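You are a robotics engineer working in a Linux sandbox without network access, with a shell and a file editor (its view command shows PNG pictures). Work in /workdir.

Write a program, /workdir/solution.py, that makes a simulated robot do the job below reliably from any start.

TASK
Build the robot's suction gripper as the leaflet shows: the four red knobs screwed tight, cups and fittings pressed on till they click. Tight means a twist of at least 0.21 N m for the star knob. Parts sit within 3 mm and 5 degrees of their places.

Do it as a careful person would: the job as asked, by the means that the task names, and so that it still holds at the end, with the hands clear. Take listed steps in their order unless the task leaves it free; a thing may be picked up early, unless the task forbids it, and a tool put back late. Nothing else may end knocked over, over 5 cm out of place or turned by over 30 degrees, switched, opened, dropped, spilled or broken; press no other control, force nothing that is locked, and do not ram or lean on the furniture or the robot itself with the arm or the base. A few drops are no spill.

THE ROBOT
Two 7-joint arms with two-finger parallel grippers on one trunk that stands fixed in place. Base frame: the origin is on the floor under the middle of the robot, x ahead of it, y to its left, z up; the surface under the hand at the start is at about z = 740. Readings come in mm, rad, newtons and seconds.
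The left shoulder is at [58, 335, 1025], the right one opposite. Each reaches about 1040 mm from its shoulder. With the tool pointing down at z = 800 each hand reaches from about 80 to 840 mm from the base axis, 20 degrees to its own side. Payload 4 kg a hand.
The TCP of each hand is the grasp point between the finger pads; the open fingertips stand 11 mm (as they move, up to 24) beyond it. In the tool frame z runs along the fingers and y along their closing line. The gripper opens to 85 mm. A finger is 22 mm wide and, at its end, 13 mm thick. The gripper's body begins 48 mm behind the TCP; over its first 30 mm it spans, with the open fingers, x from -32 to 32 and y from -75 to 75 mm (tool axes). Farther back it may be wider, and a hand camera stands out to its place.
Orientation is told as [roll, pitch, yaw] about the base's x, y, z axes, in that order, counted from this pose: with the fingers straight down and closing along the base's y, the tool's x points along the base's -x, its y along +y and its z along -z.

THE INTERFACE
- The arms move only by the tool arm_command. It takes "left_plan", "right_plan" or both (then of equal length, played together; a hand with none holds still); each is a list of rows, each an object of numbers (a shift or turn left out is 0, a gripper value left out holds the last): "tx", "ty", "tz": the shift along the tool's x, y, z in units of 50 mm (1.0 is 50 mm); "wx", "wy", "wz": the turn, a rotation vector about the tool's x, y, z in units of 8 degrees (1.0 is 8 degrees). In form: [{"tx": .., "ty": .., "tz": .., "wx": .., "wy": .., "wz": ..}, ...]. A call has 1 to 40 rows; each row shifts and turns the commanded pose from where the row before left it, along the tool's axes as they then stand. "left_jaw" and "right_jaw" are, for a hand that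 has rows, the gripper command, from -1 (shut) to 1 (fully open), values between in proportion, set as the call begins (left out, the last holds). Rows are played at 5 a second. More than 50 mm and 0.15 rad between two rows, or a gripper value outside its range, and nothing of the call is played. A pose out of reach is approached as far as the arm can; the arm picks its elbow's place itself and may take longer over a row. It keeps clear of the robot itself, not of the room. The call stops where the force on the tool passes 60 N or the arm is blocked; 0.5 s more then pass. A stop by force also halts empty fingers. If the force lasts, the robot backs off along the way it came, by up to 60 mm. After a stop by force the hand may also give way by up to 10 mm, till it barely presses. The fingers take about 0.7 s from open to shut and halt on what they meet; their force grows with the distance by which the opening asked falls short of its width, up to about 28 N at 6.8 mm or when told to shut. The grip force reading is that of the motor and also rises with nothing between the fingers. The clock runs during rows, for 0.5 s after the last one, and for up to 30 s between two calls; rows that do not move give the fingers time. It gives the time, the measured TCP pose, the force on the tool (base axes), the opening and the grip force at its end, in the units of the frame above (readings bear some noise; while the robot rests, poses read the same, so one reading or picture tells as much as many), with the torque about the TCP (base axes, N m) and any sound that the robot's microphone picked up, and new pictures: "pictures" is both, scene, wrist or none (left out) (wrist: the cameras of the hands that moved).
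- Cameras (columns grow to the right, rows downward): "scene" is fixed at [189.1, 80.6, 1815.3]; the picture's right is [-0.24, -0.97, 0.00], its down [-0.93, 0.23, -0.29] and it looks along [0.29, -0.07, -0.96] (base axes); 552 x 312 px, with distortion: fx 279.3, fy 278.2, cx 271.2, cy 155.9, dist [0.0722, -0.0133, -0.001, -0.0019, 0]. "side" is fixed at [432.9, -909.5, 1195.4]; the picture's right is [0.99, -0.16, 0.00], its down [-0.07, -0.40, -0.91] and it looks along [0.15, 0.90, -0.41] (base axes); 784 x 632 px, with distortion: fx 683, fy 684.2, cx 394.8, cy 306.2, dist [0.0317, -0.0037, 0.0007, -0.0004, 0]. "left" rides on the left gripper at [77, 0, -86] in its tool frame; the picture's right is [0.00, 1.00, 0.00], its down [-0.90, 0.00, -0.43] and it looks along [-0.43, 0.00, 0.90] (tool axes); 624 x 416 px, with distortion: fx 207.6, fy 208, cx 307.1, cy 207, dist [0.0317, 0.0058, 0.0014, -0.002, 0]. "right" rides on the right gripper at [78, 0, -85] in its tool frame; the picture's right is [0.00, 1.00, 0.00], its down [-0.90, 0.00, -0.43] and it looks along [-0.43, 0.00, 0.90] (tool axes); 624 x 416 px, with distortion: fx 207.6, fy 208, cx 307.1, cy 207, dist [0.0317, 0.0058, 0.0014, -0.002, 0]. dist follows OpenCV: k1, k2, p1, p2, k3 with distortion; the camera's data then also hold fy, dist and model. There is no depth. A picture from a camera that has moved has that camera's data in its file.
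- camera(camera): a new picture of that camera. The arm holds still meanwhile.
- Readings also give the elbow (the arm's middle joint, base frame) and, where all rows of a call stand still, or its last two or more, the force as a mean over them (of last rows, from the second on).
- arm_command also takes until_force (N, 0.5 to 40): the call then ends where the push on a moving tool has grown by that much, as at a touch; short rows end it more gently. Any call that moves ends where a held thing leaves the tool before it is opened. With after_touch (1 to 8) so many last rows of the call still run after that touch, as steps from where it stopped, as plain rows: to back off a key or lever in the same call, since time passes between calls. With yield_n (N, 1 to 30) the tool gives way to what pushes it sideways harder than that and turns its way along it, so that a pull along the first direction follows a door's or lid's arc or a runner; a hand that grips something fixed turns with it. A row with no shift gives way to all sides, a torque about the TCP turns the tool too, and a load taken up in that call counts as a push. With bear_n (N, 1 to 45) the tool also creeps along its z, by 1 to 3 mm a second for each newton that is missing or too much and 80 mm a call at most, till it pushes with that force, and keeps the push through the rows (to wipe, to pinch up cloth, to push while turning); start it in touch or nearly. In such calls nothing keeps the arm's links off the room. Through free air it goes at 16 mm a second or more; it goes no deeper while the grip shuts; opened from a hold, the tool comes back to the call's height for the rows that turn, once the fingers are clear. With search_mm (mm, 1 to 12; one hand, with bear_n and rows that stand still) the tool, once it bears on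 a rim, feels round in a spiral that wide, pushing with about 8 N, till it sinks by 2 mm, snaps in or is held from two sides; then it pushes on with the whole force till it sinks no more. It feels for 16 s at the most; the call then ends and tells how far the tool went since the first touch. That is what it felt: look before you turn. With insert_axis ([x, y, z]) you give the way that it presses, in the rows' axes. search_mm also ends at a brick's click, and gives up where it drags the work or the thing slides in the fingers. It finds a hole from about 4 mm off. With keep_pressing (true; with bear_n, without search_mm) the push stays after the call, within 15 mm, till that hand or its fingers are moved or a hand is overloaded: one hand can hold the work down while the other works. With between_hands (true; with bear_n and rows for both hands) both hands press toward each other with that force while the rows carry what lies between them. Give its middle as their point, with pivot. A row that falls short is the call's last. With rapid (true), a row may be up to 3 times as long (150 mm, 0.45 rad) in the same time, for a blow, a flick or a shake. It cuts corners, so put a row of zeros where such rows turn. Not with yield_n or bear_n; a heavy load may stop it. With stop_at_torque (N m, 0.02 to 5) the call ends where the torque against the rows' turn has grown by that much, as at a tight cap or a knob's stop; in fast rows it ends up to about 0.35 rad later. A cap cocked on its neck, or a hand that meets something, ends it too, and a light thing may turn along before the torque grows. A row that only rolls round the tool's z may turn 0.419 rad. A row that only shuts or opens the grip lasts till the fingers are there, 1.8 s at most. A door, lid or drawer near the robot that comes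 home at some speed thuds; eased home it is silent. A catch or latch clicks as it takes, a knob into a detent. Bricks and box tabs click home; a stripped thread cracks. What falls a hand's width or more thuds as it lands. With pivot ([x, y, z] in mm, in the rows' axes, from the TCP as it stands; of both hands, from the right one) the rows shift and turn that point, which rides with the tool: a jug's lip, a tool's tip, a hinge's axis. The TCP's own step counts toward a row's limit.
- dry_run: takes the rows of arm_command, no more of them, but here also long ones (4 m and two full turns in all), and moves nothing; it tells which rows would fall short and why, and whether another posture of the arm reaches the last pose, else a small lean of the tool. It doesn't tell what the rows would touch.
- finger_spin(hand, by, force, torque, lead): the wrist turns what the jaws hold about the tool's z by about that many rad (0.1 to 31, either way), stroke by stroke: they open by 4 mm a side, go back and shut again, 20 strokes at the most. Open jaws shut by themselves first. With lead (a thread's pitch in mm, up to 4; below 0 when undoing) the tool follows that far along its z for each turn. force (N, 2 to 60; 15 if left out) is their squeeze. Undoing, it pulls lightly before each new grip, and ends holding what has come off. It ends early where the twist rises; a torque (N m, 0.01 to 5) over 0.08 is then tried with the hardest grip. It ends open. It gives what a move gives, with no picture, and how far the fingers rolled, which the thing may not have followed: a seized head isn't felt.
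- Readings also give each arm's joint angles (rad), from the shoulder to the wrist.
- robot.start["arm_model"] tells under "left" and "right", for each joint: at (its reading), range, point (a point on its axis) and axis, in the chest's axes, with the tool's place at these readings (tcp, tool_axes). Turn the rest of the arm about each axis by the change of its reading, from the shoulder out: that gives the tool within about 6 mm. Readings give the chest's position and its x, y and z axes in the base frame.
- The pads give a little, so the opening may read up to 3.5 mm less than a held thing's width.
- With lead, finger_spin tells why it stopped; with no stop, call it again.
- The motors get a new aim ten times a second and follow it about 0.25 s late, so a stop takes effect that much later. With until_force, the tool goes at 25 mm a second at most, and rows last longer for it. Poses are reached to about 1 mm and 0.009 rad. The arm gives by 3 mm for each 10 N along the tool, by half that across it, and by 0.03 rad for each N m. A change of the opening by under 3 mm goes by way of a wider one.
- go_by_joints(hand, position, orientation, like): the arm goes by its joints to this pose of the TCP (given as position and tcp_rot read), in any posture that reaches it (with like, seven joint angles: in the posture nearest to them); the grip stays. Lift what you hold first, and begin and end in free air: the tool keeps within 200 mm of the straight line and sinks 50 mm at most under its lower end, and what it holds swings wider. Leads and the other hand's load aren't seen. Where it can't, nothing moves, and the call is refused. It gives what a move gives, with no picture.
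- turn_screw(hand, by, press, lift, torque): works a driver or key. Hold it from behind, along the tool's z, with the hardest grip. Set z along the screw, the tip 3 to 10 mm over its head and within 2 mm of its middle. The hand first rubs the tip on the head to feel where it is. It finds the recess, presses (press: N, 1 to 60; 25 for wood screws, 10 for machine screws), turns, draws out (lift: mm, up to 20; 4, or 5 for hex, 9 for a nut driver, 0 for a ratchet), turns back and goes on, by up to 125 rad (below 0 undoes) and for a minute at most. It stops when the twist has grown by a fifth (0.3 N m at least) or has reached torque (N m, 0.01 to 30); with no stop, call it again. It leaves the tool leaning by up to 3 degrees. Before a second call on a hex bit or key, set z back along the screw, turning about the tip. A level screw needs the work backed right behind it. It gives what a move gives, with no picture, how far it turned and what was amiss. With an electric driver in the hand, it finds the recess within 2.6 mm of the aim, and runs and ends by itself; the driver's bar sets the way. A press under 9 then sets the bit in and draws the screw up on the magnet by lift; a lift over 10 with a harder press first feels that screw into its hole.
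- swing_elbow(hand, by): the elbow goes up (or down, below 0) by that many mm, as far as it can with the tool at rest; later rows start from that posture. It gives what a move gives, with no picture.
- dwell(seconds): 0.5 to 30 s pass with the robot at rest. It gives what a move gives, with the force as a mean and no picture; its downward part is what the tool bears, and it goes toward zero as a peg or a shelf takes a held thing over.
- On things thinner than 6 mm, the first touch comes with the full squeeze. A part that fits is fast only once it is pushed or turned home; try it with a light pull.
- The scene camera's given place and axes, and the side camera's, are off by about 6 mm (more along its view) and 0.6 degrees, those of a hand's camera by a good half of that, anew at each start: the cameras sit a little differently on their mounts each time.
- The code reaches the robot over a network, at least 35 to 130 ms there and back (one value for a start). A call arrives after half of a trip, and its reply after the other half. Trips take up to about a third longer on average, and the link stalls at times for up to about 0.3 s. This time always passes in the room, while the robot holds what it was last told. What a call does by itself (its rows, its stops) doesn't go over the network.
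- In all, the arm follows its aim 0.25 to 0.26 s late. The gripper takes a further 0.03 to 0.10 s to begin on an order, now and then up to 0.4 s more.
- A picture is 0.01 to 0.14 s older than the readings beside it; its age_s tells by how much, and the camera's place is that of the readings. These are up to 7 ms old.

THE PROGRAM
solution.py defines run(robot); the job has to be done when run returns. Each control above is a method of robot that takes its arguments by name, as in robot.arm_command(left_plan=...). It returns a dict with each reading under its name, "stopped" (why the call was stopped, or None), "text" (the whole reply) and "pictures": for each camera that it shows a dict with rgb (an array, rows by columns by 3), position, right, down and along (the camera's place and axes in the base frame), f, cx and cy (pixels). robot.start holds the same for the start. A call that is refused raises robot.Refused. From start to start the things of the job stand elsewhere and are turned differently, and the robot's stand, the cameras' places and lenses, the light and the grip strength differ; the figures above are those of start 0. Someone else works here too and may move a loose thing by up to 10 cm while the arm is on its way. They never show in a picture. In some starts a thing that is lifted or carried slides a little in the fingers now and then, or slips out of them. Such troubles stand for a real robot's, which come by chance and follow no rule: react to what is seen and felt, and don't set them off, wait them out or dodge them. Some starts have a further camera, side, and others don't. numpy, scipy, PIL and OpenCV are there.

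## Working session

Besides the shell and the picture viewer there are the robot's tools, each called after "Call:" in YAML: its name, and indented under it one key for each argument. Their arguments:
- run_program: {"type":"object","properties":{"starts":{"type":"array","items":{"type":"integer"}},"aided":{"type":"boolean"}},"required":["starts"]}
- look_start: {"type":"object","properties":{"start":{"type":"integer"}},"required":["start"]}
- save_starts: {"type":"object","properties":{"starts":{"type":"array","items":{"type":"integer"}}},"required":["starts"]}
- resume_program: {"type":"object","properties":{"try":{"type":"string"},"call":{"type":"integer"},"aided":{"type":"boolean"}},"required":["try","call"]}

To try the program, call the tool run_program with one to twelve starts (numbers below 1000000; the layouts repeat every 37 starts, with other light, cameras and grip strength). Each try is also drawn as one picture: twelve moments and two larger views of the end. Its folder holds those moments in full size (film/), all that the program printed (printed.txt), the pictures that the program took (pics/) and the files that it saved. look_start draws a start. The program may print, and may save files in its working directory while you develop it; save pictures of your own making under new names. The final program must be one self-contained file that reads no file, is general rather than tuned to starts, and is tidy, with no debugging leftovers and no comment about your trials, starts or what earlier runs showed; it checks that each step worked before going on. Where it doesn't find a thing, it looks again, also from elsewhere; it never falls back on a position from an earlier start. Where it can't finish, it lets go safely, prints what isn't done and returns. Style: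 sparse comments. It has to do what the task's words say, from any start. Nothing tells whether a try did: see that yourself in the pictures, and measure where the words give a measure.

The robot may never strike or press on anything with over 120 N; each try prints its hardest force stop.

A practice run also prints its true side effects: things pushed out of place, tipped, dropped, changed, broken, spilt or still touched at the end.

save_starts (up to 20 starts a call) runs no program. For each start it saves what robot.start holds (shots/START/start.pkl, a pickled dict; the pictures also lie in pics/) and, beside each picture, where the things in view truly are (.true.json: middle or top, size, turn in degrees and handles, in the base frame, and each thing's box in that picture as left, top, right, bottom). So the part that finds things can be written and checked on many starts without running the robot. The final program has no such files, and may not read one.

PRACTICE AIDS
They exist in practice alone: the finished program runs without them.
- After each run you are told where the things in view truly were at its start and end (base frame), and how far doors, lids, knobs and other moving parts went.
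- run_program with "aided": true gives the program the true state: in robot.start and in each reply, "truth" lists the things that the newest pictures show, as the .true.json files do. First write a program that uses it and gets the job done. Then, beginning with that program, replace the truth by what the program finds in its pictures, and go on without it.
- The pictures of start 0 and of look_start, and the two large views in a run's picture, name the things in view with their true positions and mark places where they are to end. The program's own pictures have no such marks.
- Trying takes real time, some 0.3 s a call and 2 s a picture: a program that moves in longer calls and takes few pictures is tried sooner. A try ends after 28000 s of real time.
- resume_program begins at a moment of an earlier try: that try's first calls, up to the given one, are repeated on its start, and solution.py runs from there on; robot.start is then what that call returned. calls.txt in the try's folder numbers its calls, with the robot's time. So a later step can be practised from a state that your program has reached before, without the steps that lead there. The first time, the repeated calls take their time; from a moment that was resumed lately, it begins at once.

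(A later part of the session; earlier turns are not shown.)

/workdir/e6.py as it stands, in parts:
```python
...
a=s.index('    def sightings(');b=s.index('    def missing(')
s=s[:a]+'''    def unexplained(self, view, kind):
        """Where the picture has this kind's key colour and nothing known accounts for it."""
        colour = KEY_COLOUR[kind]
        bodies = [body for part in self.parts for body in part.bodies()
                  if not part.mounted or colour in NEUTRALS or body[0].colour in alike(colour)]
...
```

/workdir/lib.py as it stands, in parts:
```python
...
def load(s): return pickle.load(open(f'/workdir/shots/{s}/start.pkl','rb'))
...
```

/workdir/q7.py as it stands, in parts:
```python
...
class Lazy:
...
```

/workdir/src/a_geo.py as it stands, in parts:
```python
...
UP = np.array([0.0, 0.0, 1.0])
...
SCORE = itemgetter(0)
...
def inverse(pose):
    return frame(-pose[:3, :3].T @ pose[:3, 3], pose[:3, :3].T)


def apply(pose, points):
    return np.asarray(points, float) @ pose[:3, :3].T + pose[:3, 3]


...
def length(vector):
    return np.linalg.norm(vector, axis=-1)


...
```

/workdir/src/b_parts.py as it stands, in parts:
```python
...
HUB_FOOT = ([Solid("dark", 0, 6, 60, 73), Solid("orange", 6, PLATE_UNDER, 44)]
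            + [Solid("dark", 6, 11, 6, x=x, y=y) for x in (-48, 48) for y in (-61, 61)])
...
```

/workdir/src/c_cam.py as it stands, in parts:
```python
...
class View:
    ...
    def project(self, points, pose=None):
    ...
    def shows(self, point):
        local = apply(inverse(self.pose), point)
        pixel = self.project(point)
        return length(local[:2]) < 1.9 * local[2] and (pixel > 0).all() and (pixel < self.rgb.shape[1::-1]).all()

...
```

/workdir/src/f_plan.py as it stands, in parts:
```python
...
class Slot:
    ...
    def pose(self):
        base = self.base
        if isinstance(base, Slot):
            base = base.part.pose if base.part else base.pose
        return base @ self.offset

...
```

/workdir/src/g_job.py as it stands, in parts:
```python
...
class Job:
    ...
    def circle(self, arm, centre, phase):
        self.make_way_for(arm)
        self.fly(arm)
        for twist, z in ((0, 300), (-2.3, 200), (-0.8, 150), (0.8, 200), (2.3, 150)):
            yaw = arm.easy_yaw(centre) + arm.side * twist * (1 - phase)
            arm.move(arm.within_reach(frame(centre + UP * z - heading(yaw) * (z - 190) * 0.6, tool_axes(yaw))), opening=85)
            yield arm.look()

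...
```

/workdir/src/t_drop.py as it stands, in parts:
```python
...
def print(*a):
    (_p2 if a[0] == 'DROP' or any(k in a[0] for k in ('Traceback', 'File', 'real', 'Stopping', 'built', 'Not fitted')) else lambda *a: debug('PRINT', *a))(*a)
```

View /workdir/v/a.png

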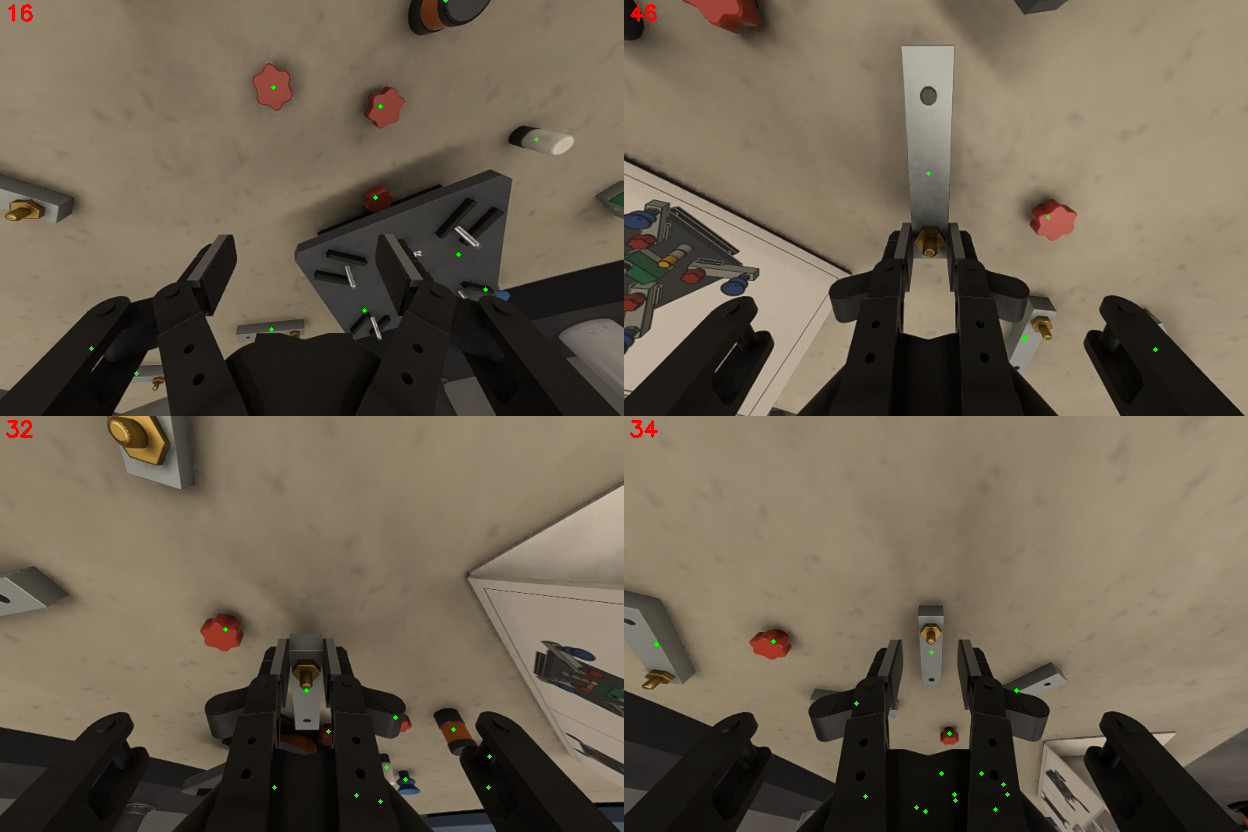

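```bash
cd /workdir; cat > q45.py <<'EOF'
from q7 import *
c=[]
for r in ['030_start170','030_start177','029_start164','030_start169','030_start173','029_start152']:
    hub=pickle.load(open(f'runs/{r}/hub.pkl','rb'))
    V=Lazy(r)
    for i in range(10,min(V.n,70)):
        v=V[i];e=apply(inverse(hub),v.pose[:3,3])
        if v.shows(hub[:3,3]) and v.opening>45:
            c.append((e[2]/length(e[:2])+length(e)/1000,r,i,e.round()))
c.sort(key=SCORE);out=[]
for _,r,i,e in c[:6]:
    print(r,i,e);hub=pickle.load(open(f'runs/{r}/hub.pkl','rb'));v=Lazy(r)[i]
    m=v.project(hub[:3,3]+UP*15).astype(int);Z=3
    im=cv2.resize((255*(v.rgb[:,:,::-1]/255.)**0.55).astype(np.uint8),None,fx=Z,fy=Z,interpolation=cv2.INTER_CUBIC)
    for s in HUB_FOOT:
        for p in v.project(apply(hub,s.corners)): cv2.circle(im,tuple(((p+.5)*Z-.5).astype(int)),1,(0,255,0),-1)
    im=np.pad(im,((400,400),(400,400),(0,0)));x,y=m*Z+400
    out.append(im[y-170:y+170,x-260:x+260])
cv2.imwrite('v/a.png',np.vstack([np.hstack(out[k:k+2]) for k in (0,2,4)]))
EOF
python q45.py
```

```text
030_start177 40 [-257.  -32.  103.]
030_start170 63 [ 62. 398. 112.]
030_start169 19 [-234. -134.  112.]
030_start177 26 [-280.  -73.  119.]
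030_start177 39 [ -95. -219.  113.]
029_start152 17 [  3. 251. 116.]
```

View /workdir/v/a.png

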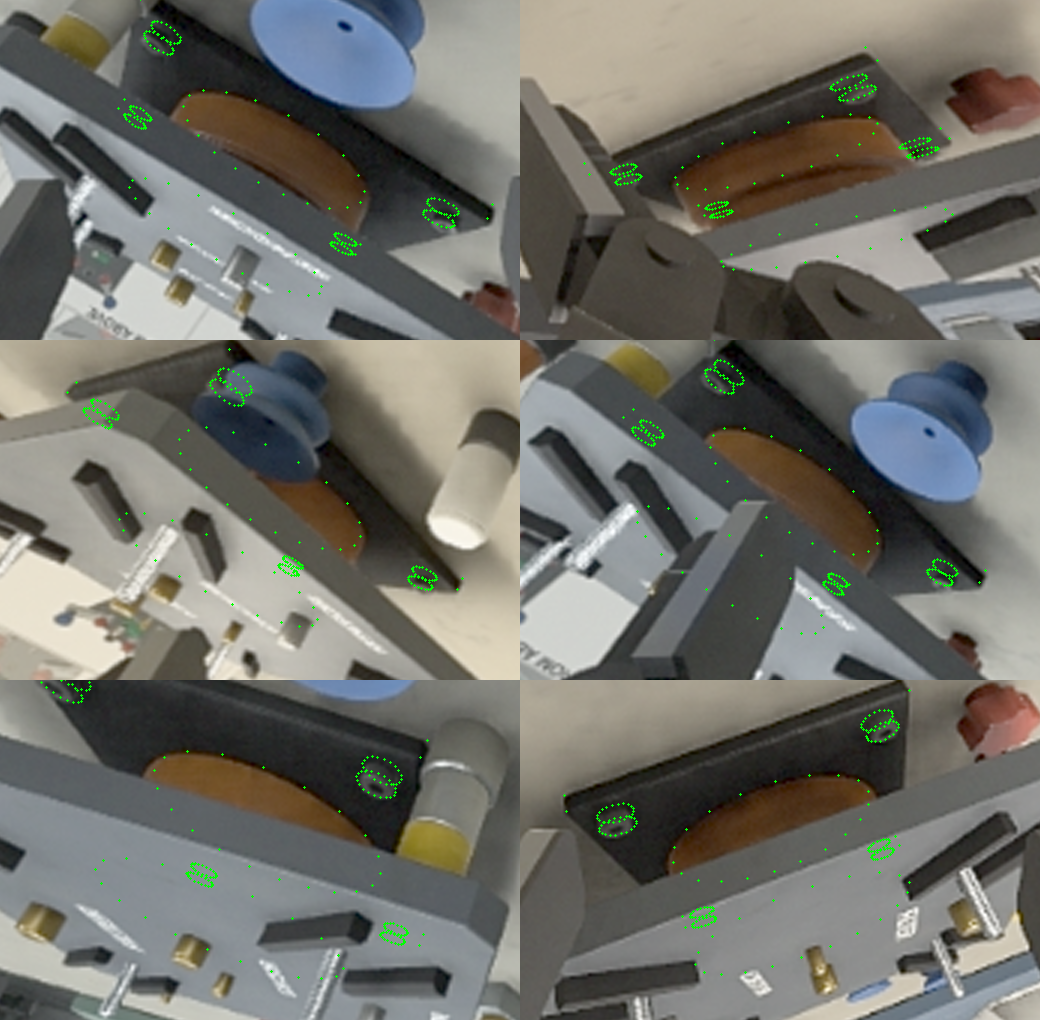

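```bash
cd /workdir; wc -l src/*.py; cat src/a_geo.py src/b_parts.py
```

```text
    86 src/a_geo.py
   175 src/b_parts.py
   159 src/c_cam.py
   431 src/d_see.py
    68 src/dev.py
   158 src/e_arm.py
   381 src/f_plan.py
   574 src/g_job.py
    39 src/t_drop.py
    22 src/t_pop.py
    34 src/t_sil.py
    43 src/t_sil2.py
     5 src/t_stop.py
    28 src/t_survey.py
  2203 total
"""Builds the suction gripper: booms, knobs, cups, filter, ejector, silencer, sensor."""
import itertools
from collections import Counter, namedtuple
from operator import itemgetter

import cv2
import numpy as np
from scipy.ndimage import map_coordinates
from scipy.optimize import least_squares, minimize
from scipy.spatial.transform import Rotation

TABLE = 740.0
UP = np.array([0.0, 0.0, 1.0])
TOOL_DOWN = np.diag([-1.0, 1.0, -1.0])
SCORE = itemgetter(0)


class Trouble(Exception):
    """A step did not work."""


# ---------------------------------------------------------------- geometry

def turn(vector):
    return Rotation.from_rotvec(vector).as_matrix()


def turn_z(angle):
    return turn(UP * angle)


def turn_vector(matrix):
    return Rotation.from_matrix(matrix).as_rotvec()


def frame(position=(0, 0, 0), axes=np.eye(3)):
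    pose = np.eye(4)
    pose[:3, :3], pose[:3, 3] = axes, position
    return pose


def shifted(pose, shift):
    return frame(pose[:3, 3] + shift, pose[:3, :3])


def at_height(pose, z):
    return frame((*pose[:2, 3], z), pose[:3, :3])


def inverse(pose):
    return frame(-pose[:3, :3].T @ pose[:3, 3], pose[:3, :3].T)


def apply(pose, points):
    return np.asarray(points, float) @ pose[:3, :3].T + pose[:3, 3]


def heading(angle):
    return np.array([np.cos(angle), np.sin(angle), 0.0])


def bearing(vector):
    return np.arctan2(vector[..., 1], vector[..., 0])


def wrap(angle):
    return (angle + np.pi) % (2 * np.pi) - np.pi


def length(vector):
    return np.linalg.norm(vector, axis=-1)


def tool_axes(yaw, lean=(0, 0, 0)):
    return turn(lean) @ turn_z(yaw) @ TOOL_DOWN


def yaw_of(axes):
    return np.arctan2(-axes[..., 1, 0] - axes[..., 0, 1], axes[..., 1, 1] - axes[..., 0, 0])


def yaw_and_lean(axes):
    lean = np.cross(-UP, axes[:, 2])
    return yaw_of(axes), lean * np.arccos(np.clip(-axes[2, 2], -1, 1)) / (length(lean) + 1e-12)


# ---------------------------------------------------------------- shapes

class Solid:
    """An upright prism with rounded corners, between heights low and high of its frame."""

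    def __init__(self, colour, low, high, half_x, half_y=None, corner=0.0, x=0.0, y=0.0, yaw=0.0, taper=1.0):
        if half_y is None:
            half_y = corner = half_x
        self.colour, self.corner = colour, corner * max(taper, 1)
        self.pose = frame((x, y, (low + high) / 2), turn_z(yaw))
        self.half = np.array([half_x * max(taper, 1), half_y * max(taper, 1), (high - low) / 2])
        angles = (np.arange(20) + 0.5) * np.pi / 10 if corner else (np.arange(4) + 0.5) * np.pi / 2
        ring = np.stack([np.cos(angles), np.sin(angles), 0 * angles], 1)
        ring = ring * corner + np.sign(ring) * [half_x - corner, half_y - corner, 0]
        self.corners = apply(self.pose, np.vstack([ring - UP * self.half[2], ring * taper + UP * self.half[2]]))

    def distance(self, points, place):
        pose = place @ self.pose
        q = abs((points - pose[:3, 3]) @ pose[:3, :3]) - self.half + [self.corner, self.corner, 0]
        x, y, z = q[..., 0], q[..., 1], q[..., 2]
        flat = np.hypot(np.maximum(x, 0), np.maximum(y, 0)) + np.minimum(np.maximum(x, y), 0) - self.corner
        return np.hypot(np.maximum(flat, 0), np.maximum(z, 0)) + np.minimum(np.maximum(flat, z), 0)


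SHAPES = {
    "boom": [Solid("grey", 0, 16, 55, 11), Solid("dark", 16, 16.1, 3.5, x=-37), Solid("dark", -0.1, 0, 3.5, x=-37),
             Solid("brass", 16, 21, 7.5, x=38), Solid("brass", 21, 31, 4, x=38)],
    "knob": [Solid("red", 0, 7.5, 7.5), Solid("red", 7.5, 20, 11.5)]
            + [Solid("red", 7.5, 20, 14, 4, 4, yaw=k * np.pi / 3) for k in range(3)],
    "cup": [Solid("blue", 0, 12, 9), Solid("blue", 12, 18, 10, taper=1.7), Solid("blue", 18, 22, 17, taper=0.8),
            Solid("blue", 22, 30, 13.6, taper=1.47)],
    "filter": [Solid("glossy", 0, 14, 14), Solid("orange", 14, 35, 13), Solid("glossy", 35, 42, 13.7)],
    "ejector": [Solid("grey", 0, 10, 30, 12), Solid("green", 10, 31, 30, 12), Solid("brass", 31, 41, 3, x=18)],
    "silencer": [Solid("dark", 0, 13, 7.7), Solid("white", 13, 38, 8)],
    "sensor": [Solid("steel", 0, 15, 10.5), Solid("steel", 15, 32, 9), Solid("yellow", 32, 47, 9)],
}

PLATE_HALF, PLATE_UNDER, PLATE_TOP = 95.0, 48.0, 60.0
PLATE_LEVEL = TABLE + PLATE_TOP
TABLE_NEAR, TABLE_FAR, TABLE_SIDE = -210.0, 540.0, 650.0
DIAGONALS = np.radians([45, -45, 135, -135])
STUD_RADIUS, STUD_TOP = 75.0, 84.0

HUB_FOOT = ([Solid("dark", 0, 6, 60, 73), Solid("orange", 6, PLATE_UNDER, 44)]
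            + [Solid("dark", 6, 11, 6, x=x, y=y) for x in (-48, 48) for y in (-61, 61)])
PLATE = Solid("slate", PLATE_UNDER, PLATE_TOP, PLATE_HALF, PLATE_HALF, 11)
HUB_TOP = ([PLATE, Solid("brass", PLATE_TOP, 71, 6, x=60), Solid("steel", PLATE_TOP, 70, 4.5, x=-60),
            Solid("brass", PLATE_TOP, 69, 5, 23, 5)]
           + [Solid("dark", PLATE_TOP, 66, 20, 18, 0, *heading(a)[:2] * 84, yaw=a) for a in DIAGONALS]
           + [Solid("steel", PLATE_TOP, STUD_TOP, 3, 3, 3, *heading(a)[:2] * STUD_RADIUS) for a in DIAGONALS])
LEAFLET_HALF = 213.0
LEAFLET_BOARD = Solid("white", -6, 315, 6, LEAFLET_HALF + 12)
LEAFLET_STAND = Solid("white", 0, 240, 45, LEAFLET_HALF + 8, x=45)
LEAFLET_FOOT = Solid("white", 0, 8, 100, LEAFLET_HALF + 8, x=98)

COUNTS = {"boom": 4, "knob": 4, "cup": 4, "filter": 1, "ejector": 1, "silencer": 1, "sensor": 1}
ROUND, OBLONG = ("cup", "filter", "silencer", "sensor"), ("boom", "ejector")
KEY_COLOUR = {"knob": "red", "cup": "blue", "ejector": "green", "boom": "pale", "filter": "orange",
              "sensor": "yellow", "silencer": "white"}

# The ways a part can lie when it is not upright, as turns about its x and y in degrees.
SPILLS = {
    "boom": [(90, 0), (-90, 0), (180, -9), (0, 90), (0, -90), *itertools.product((0, 90, 180, -90), (38, -38))],
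    "knob": [(180, 0), (90, 0), (50, 0)],
    "cup": [(180, 0), (60, 0), (90, 0)],
    "filter": [(90, 0), (180, 0)],
    "ejector": [(90, 0), (-90, 0), (0, 90), (0, -90), (180, -12)],
    "silencer": [(90, 0), (180, 0)],
    "sensor": [(92.5, 0), (180, 0)],
}


def skin(kind):
    """Points along the edges of a part."""
    points = []
    for solid in SHAPES[kind] if kind != "knob" else [SHAPES[kind][0], Solid("red", 7.5, 20, 14)]:
        for ring in np.split(solid.corners, 2):
            for a, b in zip(ring, np.roll(ring, 1, 0)):
                points += list(np.linspace(a, b, int(length(b - a) / 6) + 1, endpoint=False))
    return np.array(points)


SKINS = {kind: skin(kind) for kind in SHAPES}
MIDDLES = {kind: UP * SKINS[kind][:, 2].max() * (0.3 if kind == "boom" else 0.5) for kind in SHAPES}


def resting(kind, axes, x, y, level=TABLE):
    """The pose of a part with these axes whose middle is over (x, y) and which lies at this level."""
    middle = axes @ MIDDLES[kind]
    return frame((x - middle[0], y - middle[1], level - (SKINS[kind] @ axes[2]).min()), axes)


class Part:
    def __init__(self, kind, pose, sureness=0.0):
        self.kind, self.pose, self.sureness = kind, pose, sureness
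        self.mounted, self.examined, self.failures, self.moves = False, True, 0, 0

    @property
    def middle(self):
        return apply(self.pose, MIDDLES[self.kind])

    @property
    def level(self):
        """The height of what it lies on: the table, the plate or something on the plate."""
        lowest = apply(self.pose, SKINS[self.kind])[:, 2].min()
        return lowest if lowest > PLATE_LEVEL + 8 else PLATE_LEVEL if self.middle[2] > PLATE_LEVEL else TABLE

    @property
    def daring(self):
        """How much of the usual clearance is given up once attempts on this part have failed."""
        return 0.75 * np.clip(self.failures - 1, 0, 4)

    @property
    def upright(self):
        return self.pose[2, 2] > 0.97

    def bodies(self):
        return [(solid, self.pose) for solid in SHAPES[self.kind]]


def fingertip(opening):
    """How far the fingertips stand beyond the TCP."""
    return np.sqrt(57.5 ** 2 - (opening / 2 - 5.7) ** 2) - 33.1


def hand_pieces(opening):
    """One half of the hand as groups of balls (x, y, z, radius) in the tool's frame."""
    tip, y = fingertip(opening), opening / 2
    pad = [(x, y + d, tip - s, 0) for x in (-11, 11) for d in (0, 7) for s in np.arange(0, 39, 4.0)]
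    pad += [(x, y + d, tip, 0) for x in (-5.5, 0, 5.5) for d in (0, 7)]
    pad += [(0, y + 3.5, tip - s, 3.5) for s in (8, 16, 24, 32)]
    back = [(k * (7 + s / 7.5), y + 10 + s * 0.49, tip - s, 0) for k in (-1, 0, 1) for s in np.linspace(6, 45, 9)]
    back += [(k * 7, y + d, tip - 49, 6.5) for k in (-1, 1) for d in (8, 17, 26)]
    link = [(k * 14, (y + 7.5) * (1 - f) + 13.2 * f, (tip - 44.5) * (1 - f) - 77.5 * f, 6)
            for k in (-1, 1) for f in np.linspace(0, 1, 9)]
    outer = [(k * 7, 69 - 6 * f, -41 - 47 * f, 7) for k in (-1, 1) for f in np.linspace(0, 1, 6)]
    palm = [(0, 10, -67, 19), (0, 13, -85, 29)]
    rest = [(84, 8, -99, 22), (55, 0, -115, 10), (60, 25, -152, 22)]
    rest += [(-55, y, -z, 0) for y in (0, 18) for z in (84, 103, 122)]
    rest += [(0, 0, -z, 39) for z in (112, 140, 165, 190)] + [(0, 0, -z, 48) for z in (230, 270, 310)]
    return [np.array(piece, float) for piece in (pad, back, link, outer, palm, rest)]


def hand_balls(opening):
    half = np.vstack(hand_pieces(opening))
    return np.vstack([half, half[half[:, 1] > 0] * [1, -1, 1, 1]])


def distances(points, bodies, radii=0.0, cap=20.0):
    """How far each ball is from the nearest body, up to cap."""
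    points = np.asarray(points, np.float32)
    radii = np.broadcast_to(radii, len(points))
    least = np.full(len(points), cap)
    low, high = (points - (radii[:, None] + cap)).T.copy(), (points + (radii[:, None] + cap)).T.copy()
    box_low, box_high = low.min(1, initial=np.inf), high.max(1, initial=-np.inf)
    for solid, place in bodies:
        corners = apply(place, solid.corners)
        a, b = corners.min(0), corners.max(0)
        if (a < box_high).all() and (b > box_low).all():
            near = np.flatnonzero((low[2] < b[2]) & (low[1] < b[1]) & (high[1] > a[1]) & (low[0] < b[0]) & (high[0] > a[0]))
            least[near] = np.minimum(least[near], solid.distance(points[near], place) - radii[near])
    return least


def gaps(poses, balls, bodies, cap=20.0, floor=TABLE):
    """For each pose, the least distance of the balls that ride on it from the bodies and the table."""
    poses = np.reshape(poses, (-1, 4, 4))
    points = (balls[:, :3] @ poses[:, :3, :3].transpose(0, 2, 1) + poses[:, None, :3, 3]).reshape(-1, 3)
    radii = np.tile(balls[:, 3], len(poses))
    least = np.minimum(distances(points, bodies, radii, cap), points[:, 2] - radii - floor)
    return least.reshape(len(poses), len(balls)).min(1)


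def part_balls(kind, pose=np.eye(4)):
    return np.pad(apply(pose, SKINS[kind]), ((0, 0), (0, 1)))
```

```bash
cd /workdir; cat src/c_cam.py src/dev.py; cat mk.sh lg.sh st.sh seg.sh
```

```text
# ---------------------------------------------------------------- pictures

class View:
    """A picture with its camera. A hand's camera is placed from the tool's pose and its mount."""

    def __init__(self, picture, arm=None):
        self.rgb = np.ascontiguousarray(picture["rgb"])
        self.focal = np.array([picture["f"], picture.get("fy", picture["f"])])
        self.centre = np.array([picture["cx"], picture["cy"]])
        self.dist = np.array(picture.get("dist", np.zeros(5)), float)
        axes = np.array([picture[k] for k in ("right", "down", "along")], float).T
        self.given = frame(picture["position"], turn(turn_vector(axes)))
        self.arm = arm
        if arm:
            self.tool, self.opening = arm.pose, arm.opening

    @property
    def pose(self):
        return self.tool @ self.arm.mount if self.arm else self.given

    def project(self, points, pose=None):
        local = apply(inverse(self.pose if pose is None else pose), points)
        depth = np.maximum(local[..., 2], 1.0)
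        x, y = local[..., 0] / depth, local[..., 1] / depth
        k1, k2, p1, p2, k3 = self.dist
        r2 = np.minimum(x * x + y * y, 4.0)
        gain = 1 + r2 * (k1 + r2 * (k2 + r2 * k3))
        u = x * gain + 2 * p1 * x * y + p2 * (r2 + 2 * x * x)
        v = y * gain + 2 * p2 * x * y + p1 * (r2 + 2 * y * y)
        return np.clip(np.stack([u, v], -1) * self.focal + self.centre, -9e3, 9e3)

    def shows(self, point):
        local = apply(inverse(self.pose), point)
        pixel = self.project(point)
        return length(local[:2]) < 1.9 * local[2] and (pixel > 0).all() and (pixel < self.rgb.shape[1::-1]).all()

    def onto(self, pixel, z):
        """The point at height z that a pixel shows."""
        normal = (np.asarray(pixel, float) - self.centre) / self.focal
        ray = cv2.undistortPoints(normal.reshape(1, 1, 2), np.eye(3), self.dist).ravel()
        pose = self.pose
        ray = pose[:3, :3] @ np.append(ray, 1)
        return pose[:3, 3] + ray * (z - pose[2, 3]) / min(ray[2], -0.05)

    def sample(self, image, points):
        pixels = self.project(points).astype(np.float32)
        return cv2.remap(image, pixels[..., 0], pixels[..., 1], cv2.INTER_LINEAR)

    def table_and_dark(self):
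        image = cv2.GaussianBlur(self.rgb, (0, 0), 1).astype(np.float32) + 2
        value = image.mean(2)
        bright = value > cv2.threshold(value.astype(np.uint8), 0, 1, cv2.THRESH_OTSU)[0]
        tint = image / value[..., None]
        value /= np.median(value[bright])
        table = (length(tint - np.median(tint[bright], 0)) < 0.07) & (value > 0.6)
        return table.astype(np.float32), (~table & (value > 0.22) & (value < 0.8)).astype(np.float32)


def spot_plate(views):
    """The rough pose of the hub: a dark square with table all round it."""
    xs, ys = np.arange(0, 1100, 5.0), np.arange(-1000, 1000, 5.0)
    grid = np.stack(np.broadcast_arrays(xs[:, None], ys, PLATE_LEVEL), -1)
    light = sum(view.sample(np.subtract(*view.table_and_dark()), grid) for view in views)
    x, y = np.mgrid[-180:181:5, -180:181:5]

    def mean_over(mask):
        return cv2.filter2D(light, -1, mask / mask.sum())

    found = []
    for yaw in np.radians(np.arange(-45, 45, 3)):
        a, b = x * np.cos(yaw) + y * np.sin(yaw), y * np.cos(yaw) - x * np.sin(yaw)
        out = np.maximum(abs(a), abs(b))
        sides = [mean_over((out > 98) & (out < 128) & (side == out)) for side in (a, -a, b, -b)]
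        score = (np.mean(sides, 0) + np.min(sides, 0)) / 2 - mean_over(out < 92)
        i, j = np.unravel_index(score.argmax(), score.shape)
        found.append((score[i, j], xs[i], ys[j], yaw))
    score, x, y, yaw = max(found)
    return frame((x, y, TABLE), turn_z(yaw)) if score > 1.5 else None


def plate_outline(eye):
    """Points on the plate's outline as seen from eye, and their outward normals (hub frame)."""
    points, normals = [], []
    for side in range(4):
        normal = heading(side * np.pi / 2)
        if abs(eye @ normal - PLATE_HALF - 5) < 12:
            continue
        z = PLATE_UNDER if eye @ normal > PLATE_HALF else PLATE_TOP
        for along in np.linspace(-80, 80, 41):
            points.append(normal * PLATE_HALF + np.cross(UP, normal) * along + UP * z)
            normals.append(normal)
    return np.array(points), np.array(normals)


def find_edges(view, pose, points, normals, reach):
    """Where the picture steps from plate to table near these points, with the step's direction."""
    pixels = view.project(points, pose)
    along = view.project(points + np.cross(normals, UP), pose) - pixels
    along /= length(along)[:, None] + 1e-9
    across = along[:, ::-1] * [1, -1]
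    across *= np.sign(((view.project(points + normals, pose) - pixels) * across).sum(1))[:, None]
    steps = np.arange(-reach - 3, reach + 3.01, 0.25)
    grey = view.rgb.mean(2)
    spots = pixels[:, None] + steps[:, None] * across[:, None]
    profile = np.mean([map_coordinates(grey, (spots + k * along[:, None]).T[::-1], order=1, cval=np.nan).T
                       for k in (-1, 0, 1)], 0)
    slope = np.nan_to_num(profile[:, 6:] - profile[:, :-6])
    rows = np.arange(len(slope))
    peak = slope[:, 9:-9].argmax(1) + 9
    near = np.arange(-6, 7)
    weight = slope[rows[:, None], peak[:, None] + near]
    weight = np.maximum(weight - slope[rows, peak][:, None] / 2, 0) + 1e-9
    offset = steps[peak + 3] + weight @ near / weight.sum(1) / 4
    inner, outer = profile[rows, peak - 6], profile[rows, peak + 12]
    good = np.isfinite(profile).all(1) & (inner > 0.2 * outer) & (inner < 0.8 * outer) & (outer > 50)
    return points[good], (pixels + offset[:, None] * across)[good], across[good]


def calibrate(hub, views):
    """Fits the hub's pose and the hand cameras' mounts to the plate's edges in all the views."""
    arms = sorted({view.arm for view in views}, key=lambda arm: arm.name)

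    def unpack(x):
        mounts = {arm: arm.given_mount @ frame(d[:3], turn(d[3:] / 100))
                  for arm, d in zip(arms, x[3:].reshape(-1, 6))}
        return hub @ frame((x[0], x[1], 0), turn_z(x[2] / 100)), mounts

    def misses(x, edges):
        place, mounts = unpack(x)
        return np.concatenate(
            [((view.project(points, inverse(place) @ view.tool @ mounts[view.arm]) - pixels) * across).sum(1)
             for view, (points, pixels, across) in zip(views, edges)]
            + [x[3:] * np.tile([0.14] * 3 + [0.8] * 3, len(arms))])

    x = np.zeros(3 + 6 * len(arms))
    for reach in (20, 12, 6, 3, 2, 2):
        place, mounts = unpack(x)
        poses = [inverse(place) @ view.tool @ mounts[view.arm] for view in views]
        edges = [find_edges(view, pose, *plate_outline(pose[:3, 3]), reach) for view, pose in zip(views, poses)]
        fit = least_squares(misses, x, loss="soft_l1", f_scale=0.2, args=(edges,))
        x = fit.x
    if (abs(fit.fun) < 0.5).sum() < 35 * len(views):
        return None
    place, mounts = unpack(x)
    for arm in arms:
        arm.mount = mounts[arm]
    return place


def face_filter_side(hub, views):
    """Turns the hub's frame so that its x points to the large brass pin."""
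    def brass(pose):
        top = apply(pose, [[(60 + x, y, PLATE_TOP + 9) for x in (-3, 0, 3) for y in (-3, 0, 3)]])
        colours = np.array([view.sample(view.rgb, top).mean((0, 1)) for view in views]) + 10
        return np.mean(np.log(colours[:, 0] / colours[:, 2]))

    return max((hub @ frame(axes=turn_z(k * np.pi / 2)) for k in range(4)), key=brass)




# ---- development wrapper
import pickle, time
np.set_printoptions(suppress=True, precision=2, linewidth=200)
_look, _n = Arm.look, [0]
def _save(self, *a, **k):
    v = _look(self, *a, **k)
    pickle.dump(dict(pic=self.link.state['pictures'][self.name], tool=v.tool, opening=v.opening, arm=self.name, mount=self.mount,
                     given=self.given_mount, truth=self.link.state.get('truth')), open(f'v{_n[0]:03d}.pkl', 'wb'))
    _n[0] += 1
    return v
Arm.look = _save
_call = Link.call
LIMIT = [2200]
_log = open('log.txt', 'w')
def _logged(self, control, **a):
    r = _call(self, control, **a)
    if r.get('time', 0) > LIMIT[0]: raise SystemError('time limit')
    h = a.get('hand') or ('left' if 'left_plan' in a else 'right')
    opts = {k: (round(v, 2) if isinstance(v, float) else v) for k, v in a.items() if not k.endswith('plan')}
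    if 'left_position' in r:
        _log.write(f"{r['time']} {control[:6]} {h[0]} n{len(a.get(h + '_plan', []))} {opts} p{r[h + '_position']} r{r[h + '_tcp_rot']} F{r[h + '_contact_force']} Tz{r[h + '_torque'][2]} w{r[h + '_grip_width']} j{np.round(r[h + '_joint angles'], 1).tolist()} v{_n[0]}\n")
    for l in r['text'].split('\n'):
        if not l.startswith(('left_', 'right_', 'time', 'chest')) and 'joints allow' not in l and l.strip(): _log.write('    | ' + l[:260] + '\n')
    _log.flush()
    return r
Link.call = _logged

_job = [None]
def debug(*a):
    t = _job[0].link.state['time'] if _job[0] else 0
    line = '%.0f ' % t + ' '.join(str(x) for x in a)
    _log.write('#### ' + line + '\n'); _log.flush()
_print = print
def print(*a):
    _print(*a); debug('PRINT', *a)
_init = Job.__init__
def _init2(self, robot):
    _init(self, robot); _job[0] = self
Job.__init__ = _init2
_pick = Job.pick
def _pick2(self, plan):
    debug('pick', plan.part.kind, plan.arm.name, 'cost %.1f' % plan.cost, 'lean %.0f' % np.degrees(lean_of(plan.part.pose @ plan.hold)), plan.way_out)
    _pick(self, plan)
Job.pick = _pick2
_chk = Job.check_hold
def _chk2(self):
    h = self.held.hold
    r = _chk(self)
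    T = [t for t in (self.link.state.get('truth') or []) if self.held.part.kind in t['name']]
    if T:
        p = self.held.part; top = SKINS[p.kind][:, 2].max()
        m = apply(self.held.arm.pose @ inverse(h), UP * top / 2)
        t = min(T, key=lambda t: length(np.array(t['centre']) - m))
        debug('truth-in-hand (tool axes)', (np.array(t['centre']) - m) @ self.held.arm.pose[:3, :3])
    return r
Job.check_hold = _chk2
_run = run
def run(robot):
    t0 = time.time()
    try:
        _run(robot)
    except Exception:
        import traceback; e = traceback.format_exc(); print(e[-60:] if 'SystemError' in e else e[-1200:])
    j = _job[0]
    if j.world: pickle.dump(j.world.hub, open('hub.pkl', 'wb')); pickle.dump({a.name: a.mount for a in j.arms}, open('mounts.pkl', 'wb'))
    print('real %.0f sim %.0f cpu %.0f' % (time.time() - t0, j.link.state['time'], time.process_time()))
cd /workdir/src; cat a_geo.py b_parts.py c_cam.py d_see.py e_arm.py f_plan.py g_job.py dev.py "$@" > ../solution.py; python -m pyflakes ../solution.py 2>/dev/null; python -m py_compile ../solution.py
# lg.sh run t0 [n]
grep '^####' runs/$1/log.txt | awk -v a=$2 '$2>=a' | grep -v 'truth-in\|in-hand\|slid [a-z]* [-0-9]\|confirm' | cut -c6- | sed -E 's/\[array.*//; s/(\.[0-9])[0-9]+/\1/g; s/  +/ /g; s/PRINT //; s/; trying again//; s/\[0\. 0\. 0\.\]//; s/step [a-z]+ /> /; s/\[ /[/g; s/ \]/]/g; s/the //' | cut -c1-110 | head -${3:-30}
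for r in "$@"; do echo "== $r"; grep '^####' runs/$r/log.txt | grep ' step \|PRINT\|settle\| pick ' | cut -c6- | sed -E 's/\[array.*//; s/blocked /b/; s/(\.[0-9])[0-9]+/\1/g; s/  +/ /g; s/\[0\. 0\. 0\.\]//; s/step [a-z]+ /> /; s/; trying again//' | cut -c1-90 | awk '/ pick /{printf " | %s %s %s/%s",$3,$4,$6,$8;next}{printf "\n%s",$0}END{print ""}' | tail -n +2 | head -${N:-40}; done
# seg.sh run t0 t1 [width]
awk -v a=$2 -v b=$3 '$1=="####"{if($2>=a&&$2<=b)print;p=0;next} /^    \|/{if(p)print;next} $1>=a&&$1<=b{p=1;print;next}{p=0}' runs/$1/log.txt | grep -v 'every row' | sed -E 's/ arm_co//; s/; the commanded pose.*//; s/the force on the tool changed by as much as was asked/TOUCH/; s/\(left hand\)|\(right hand\)//; s/, /,/g; s/ j\[[^]]*\]//' | cut -c1-${4:-170}
```

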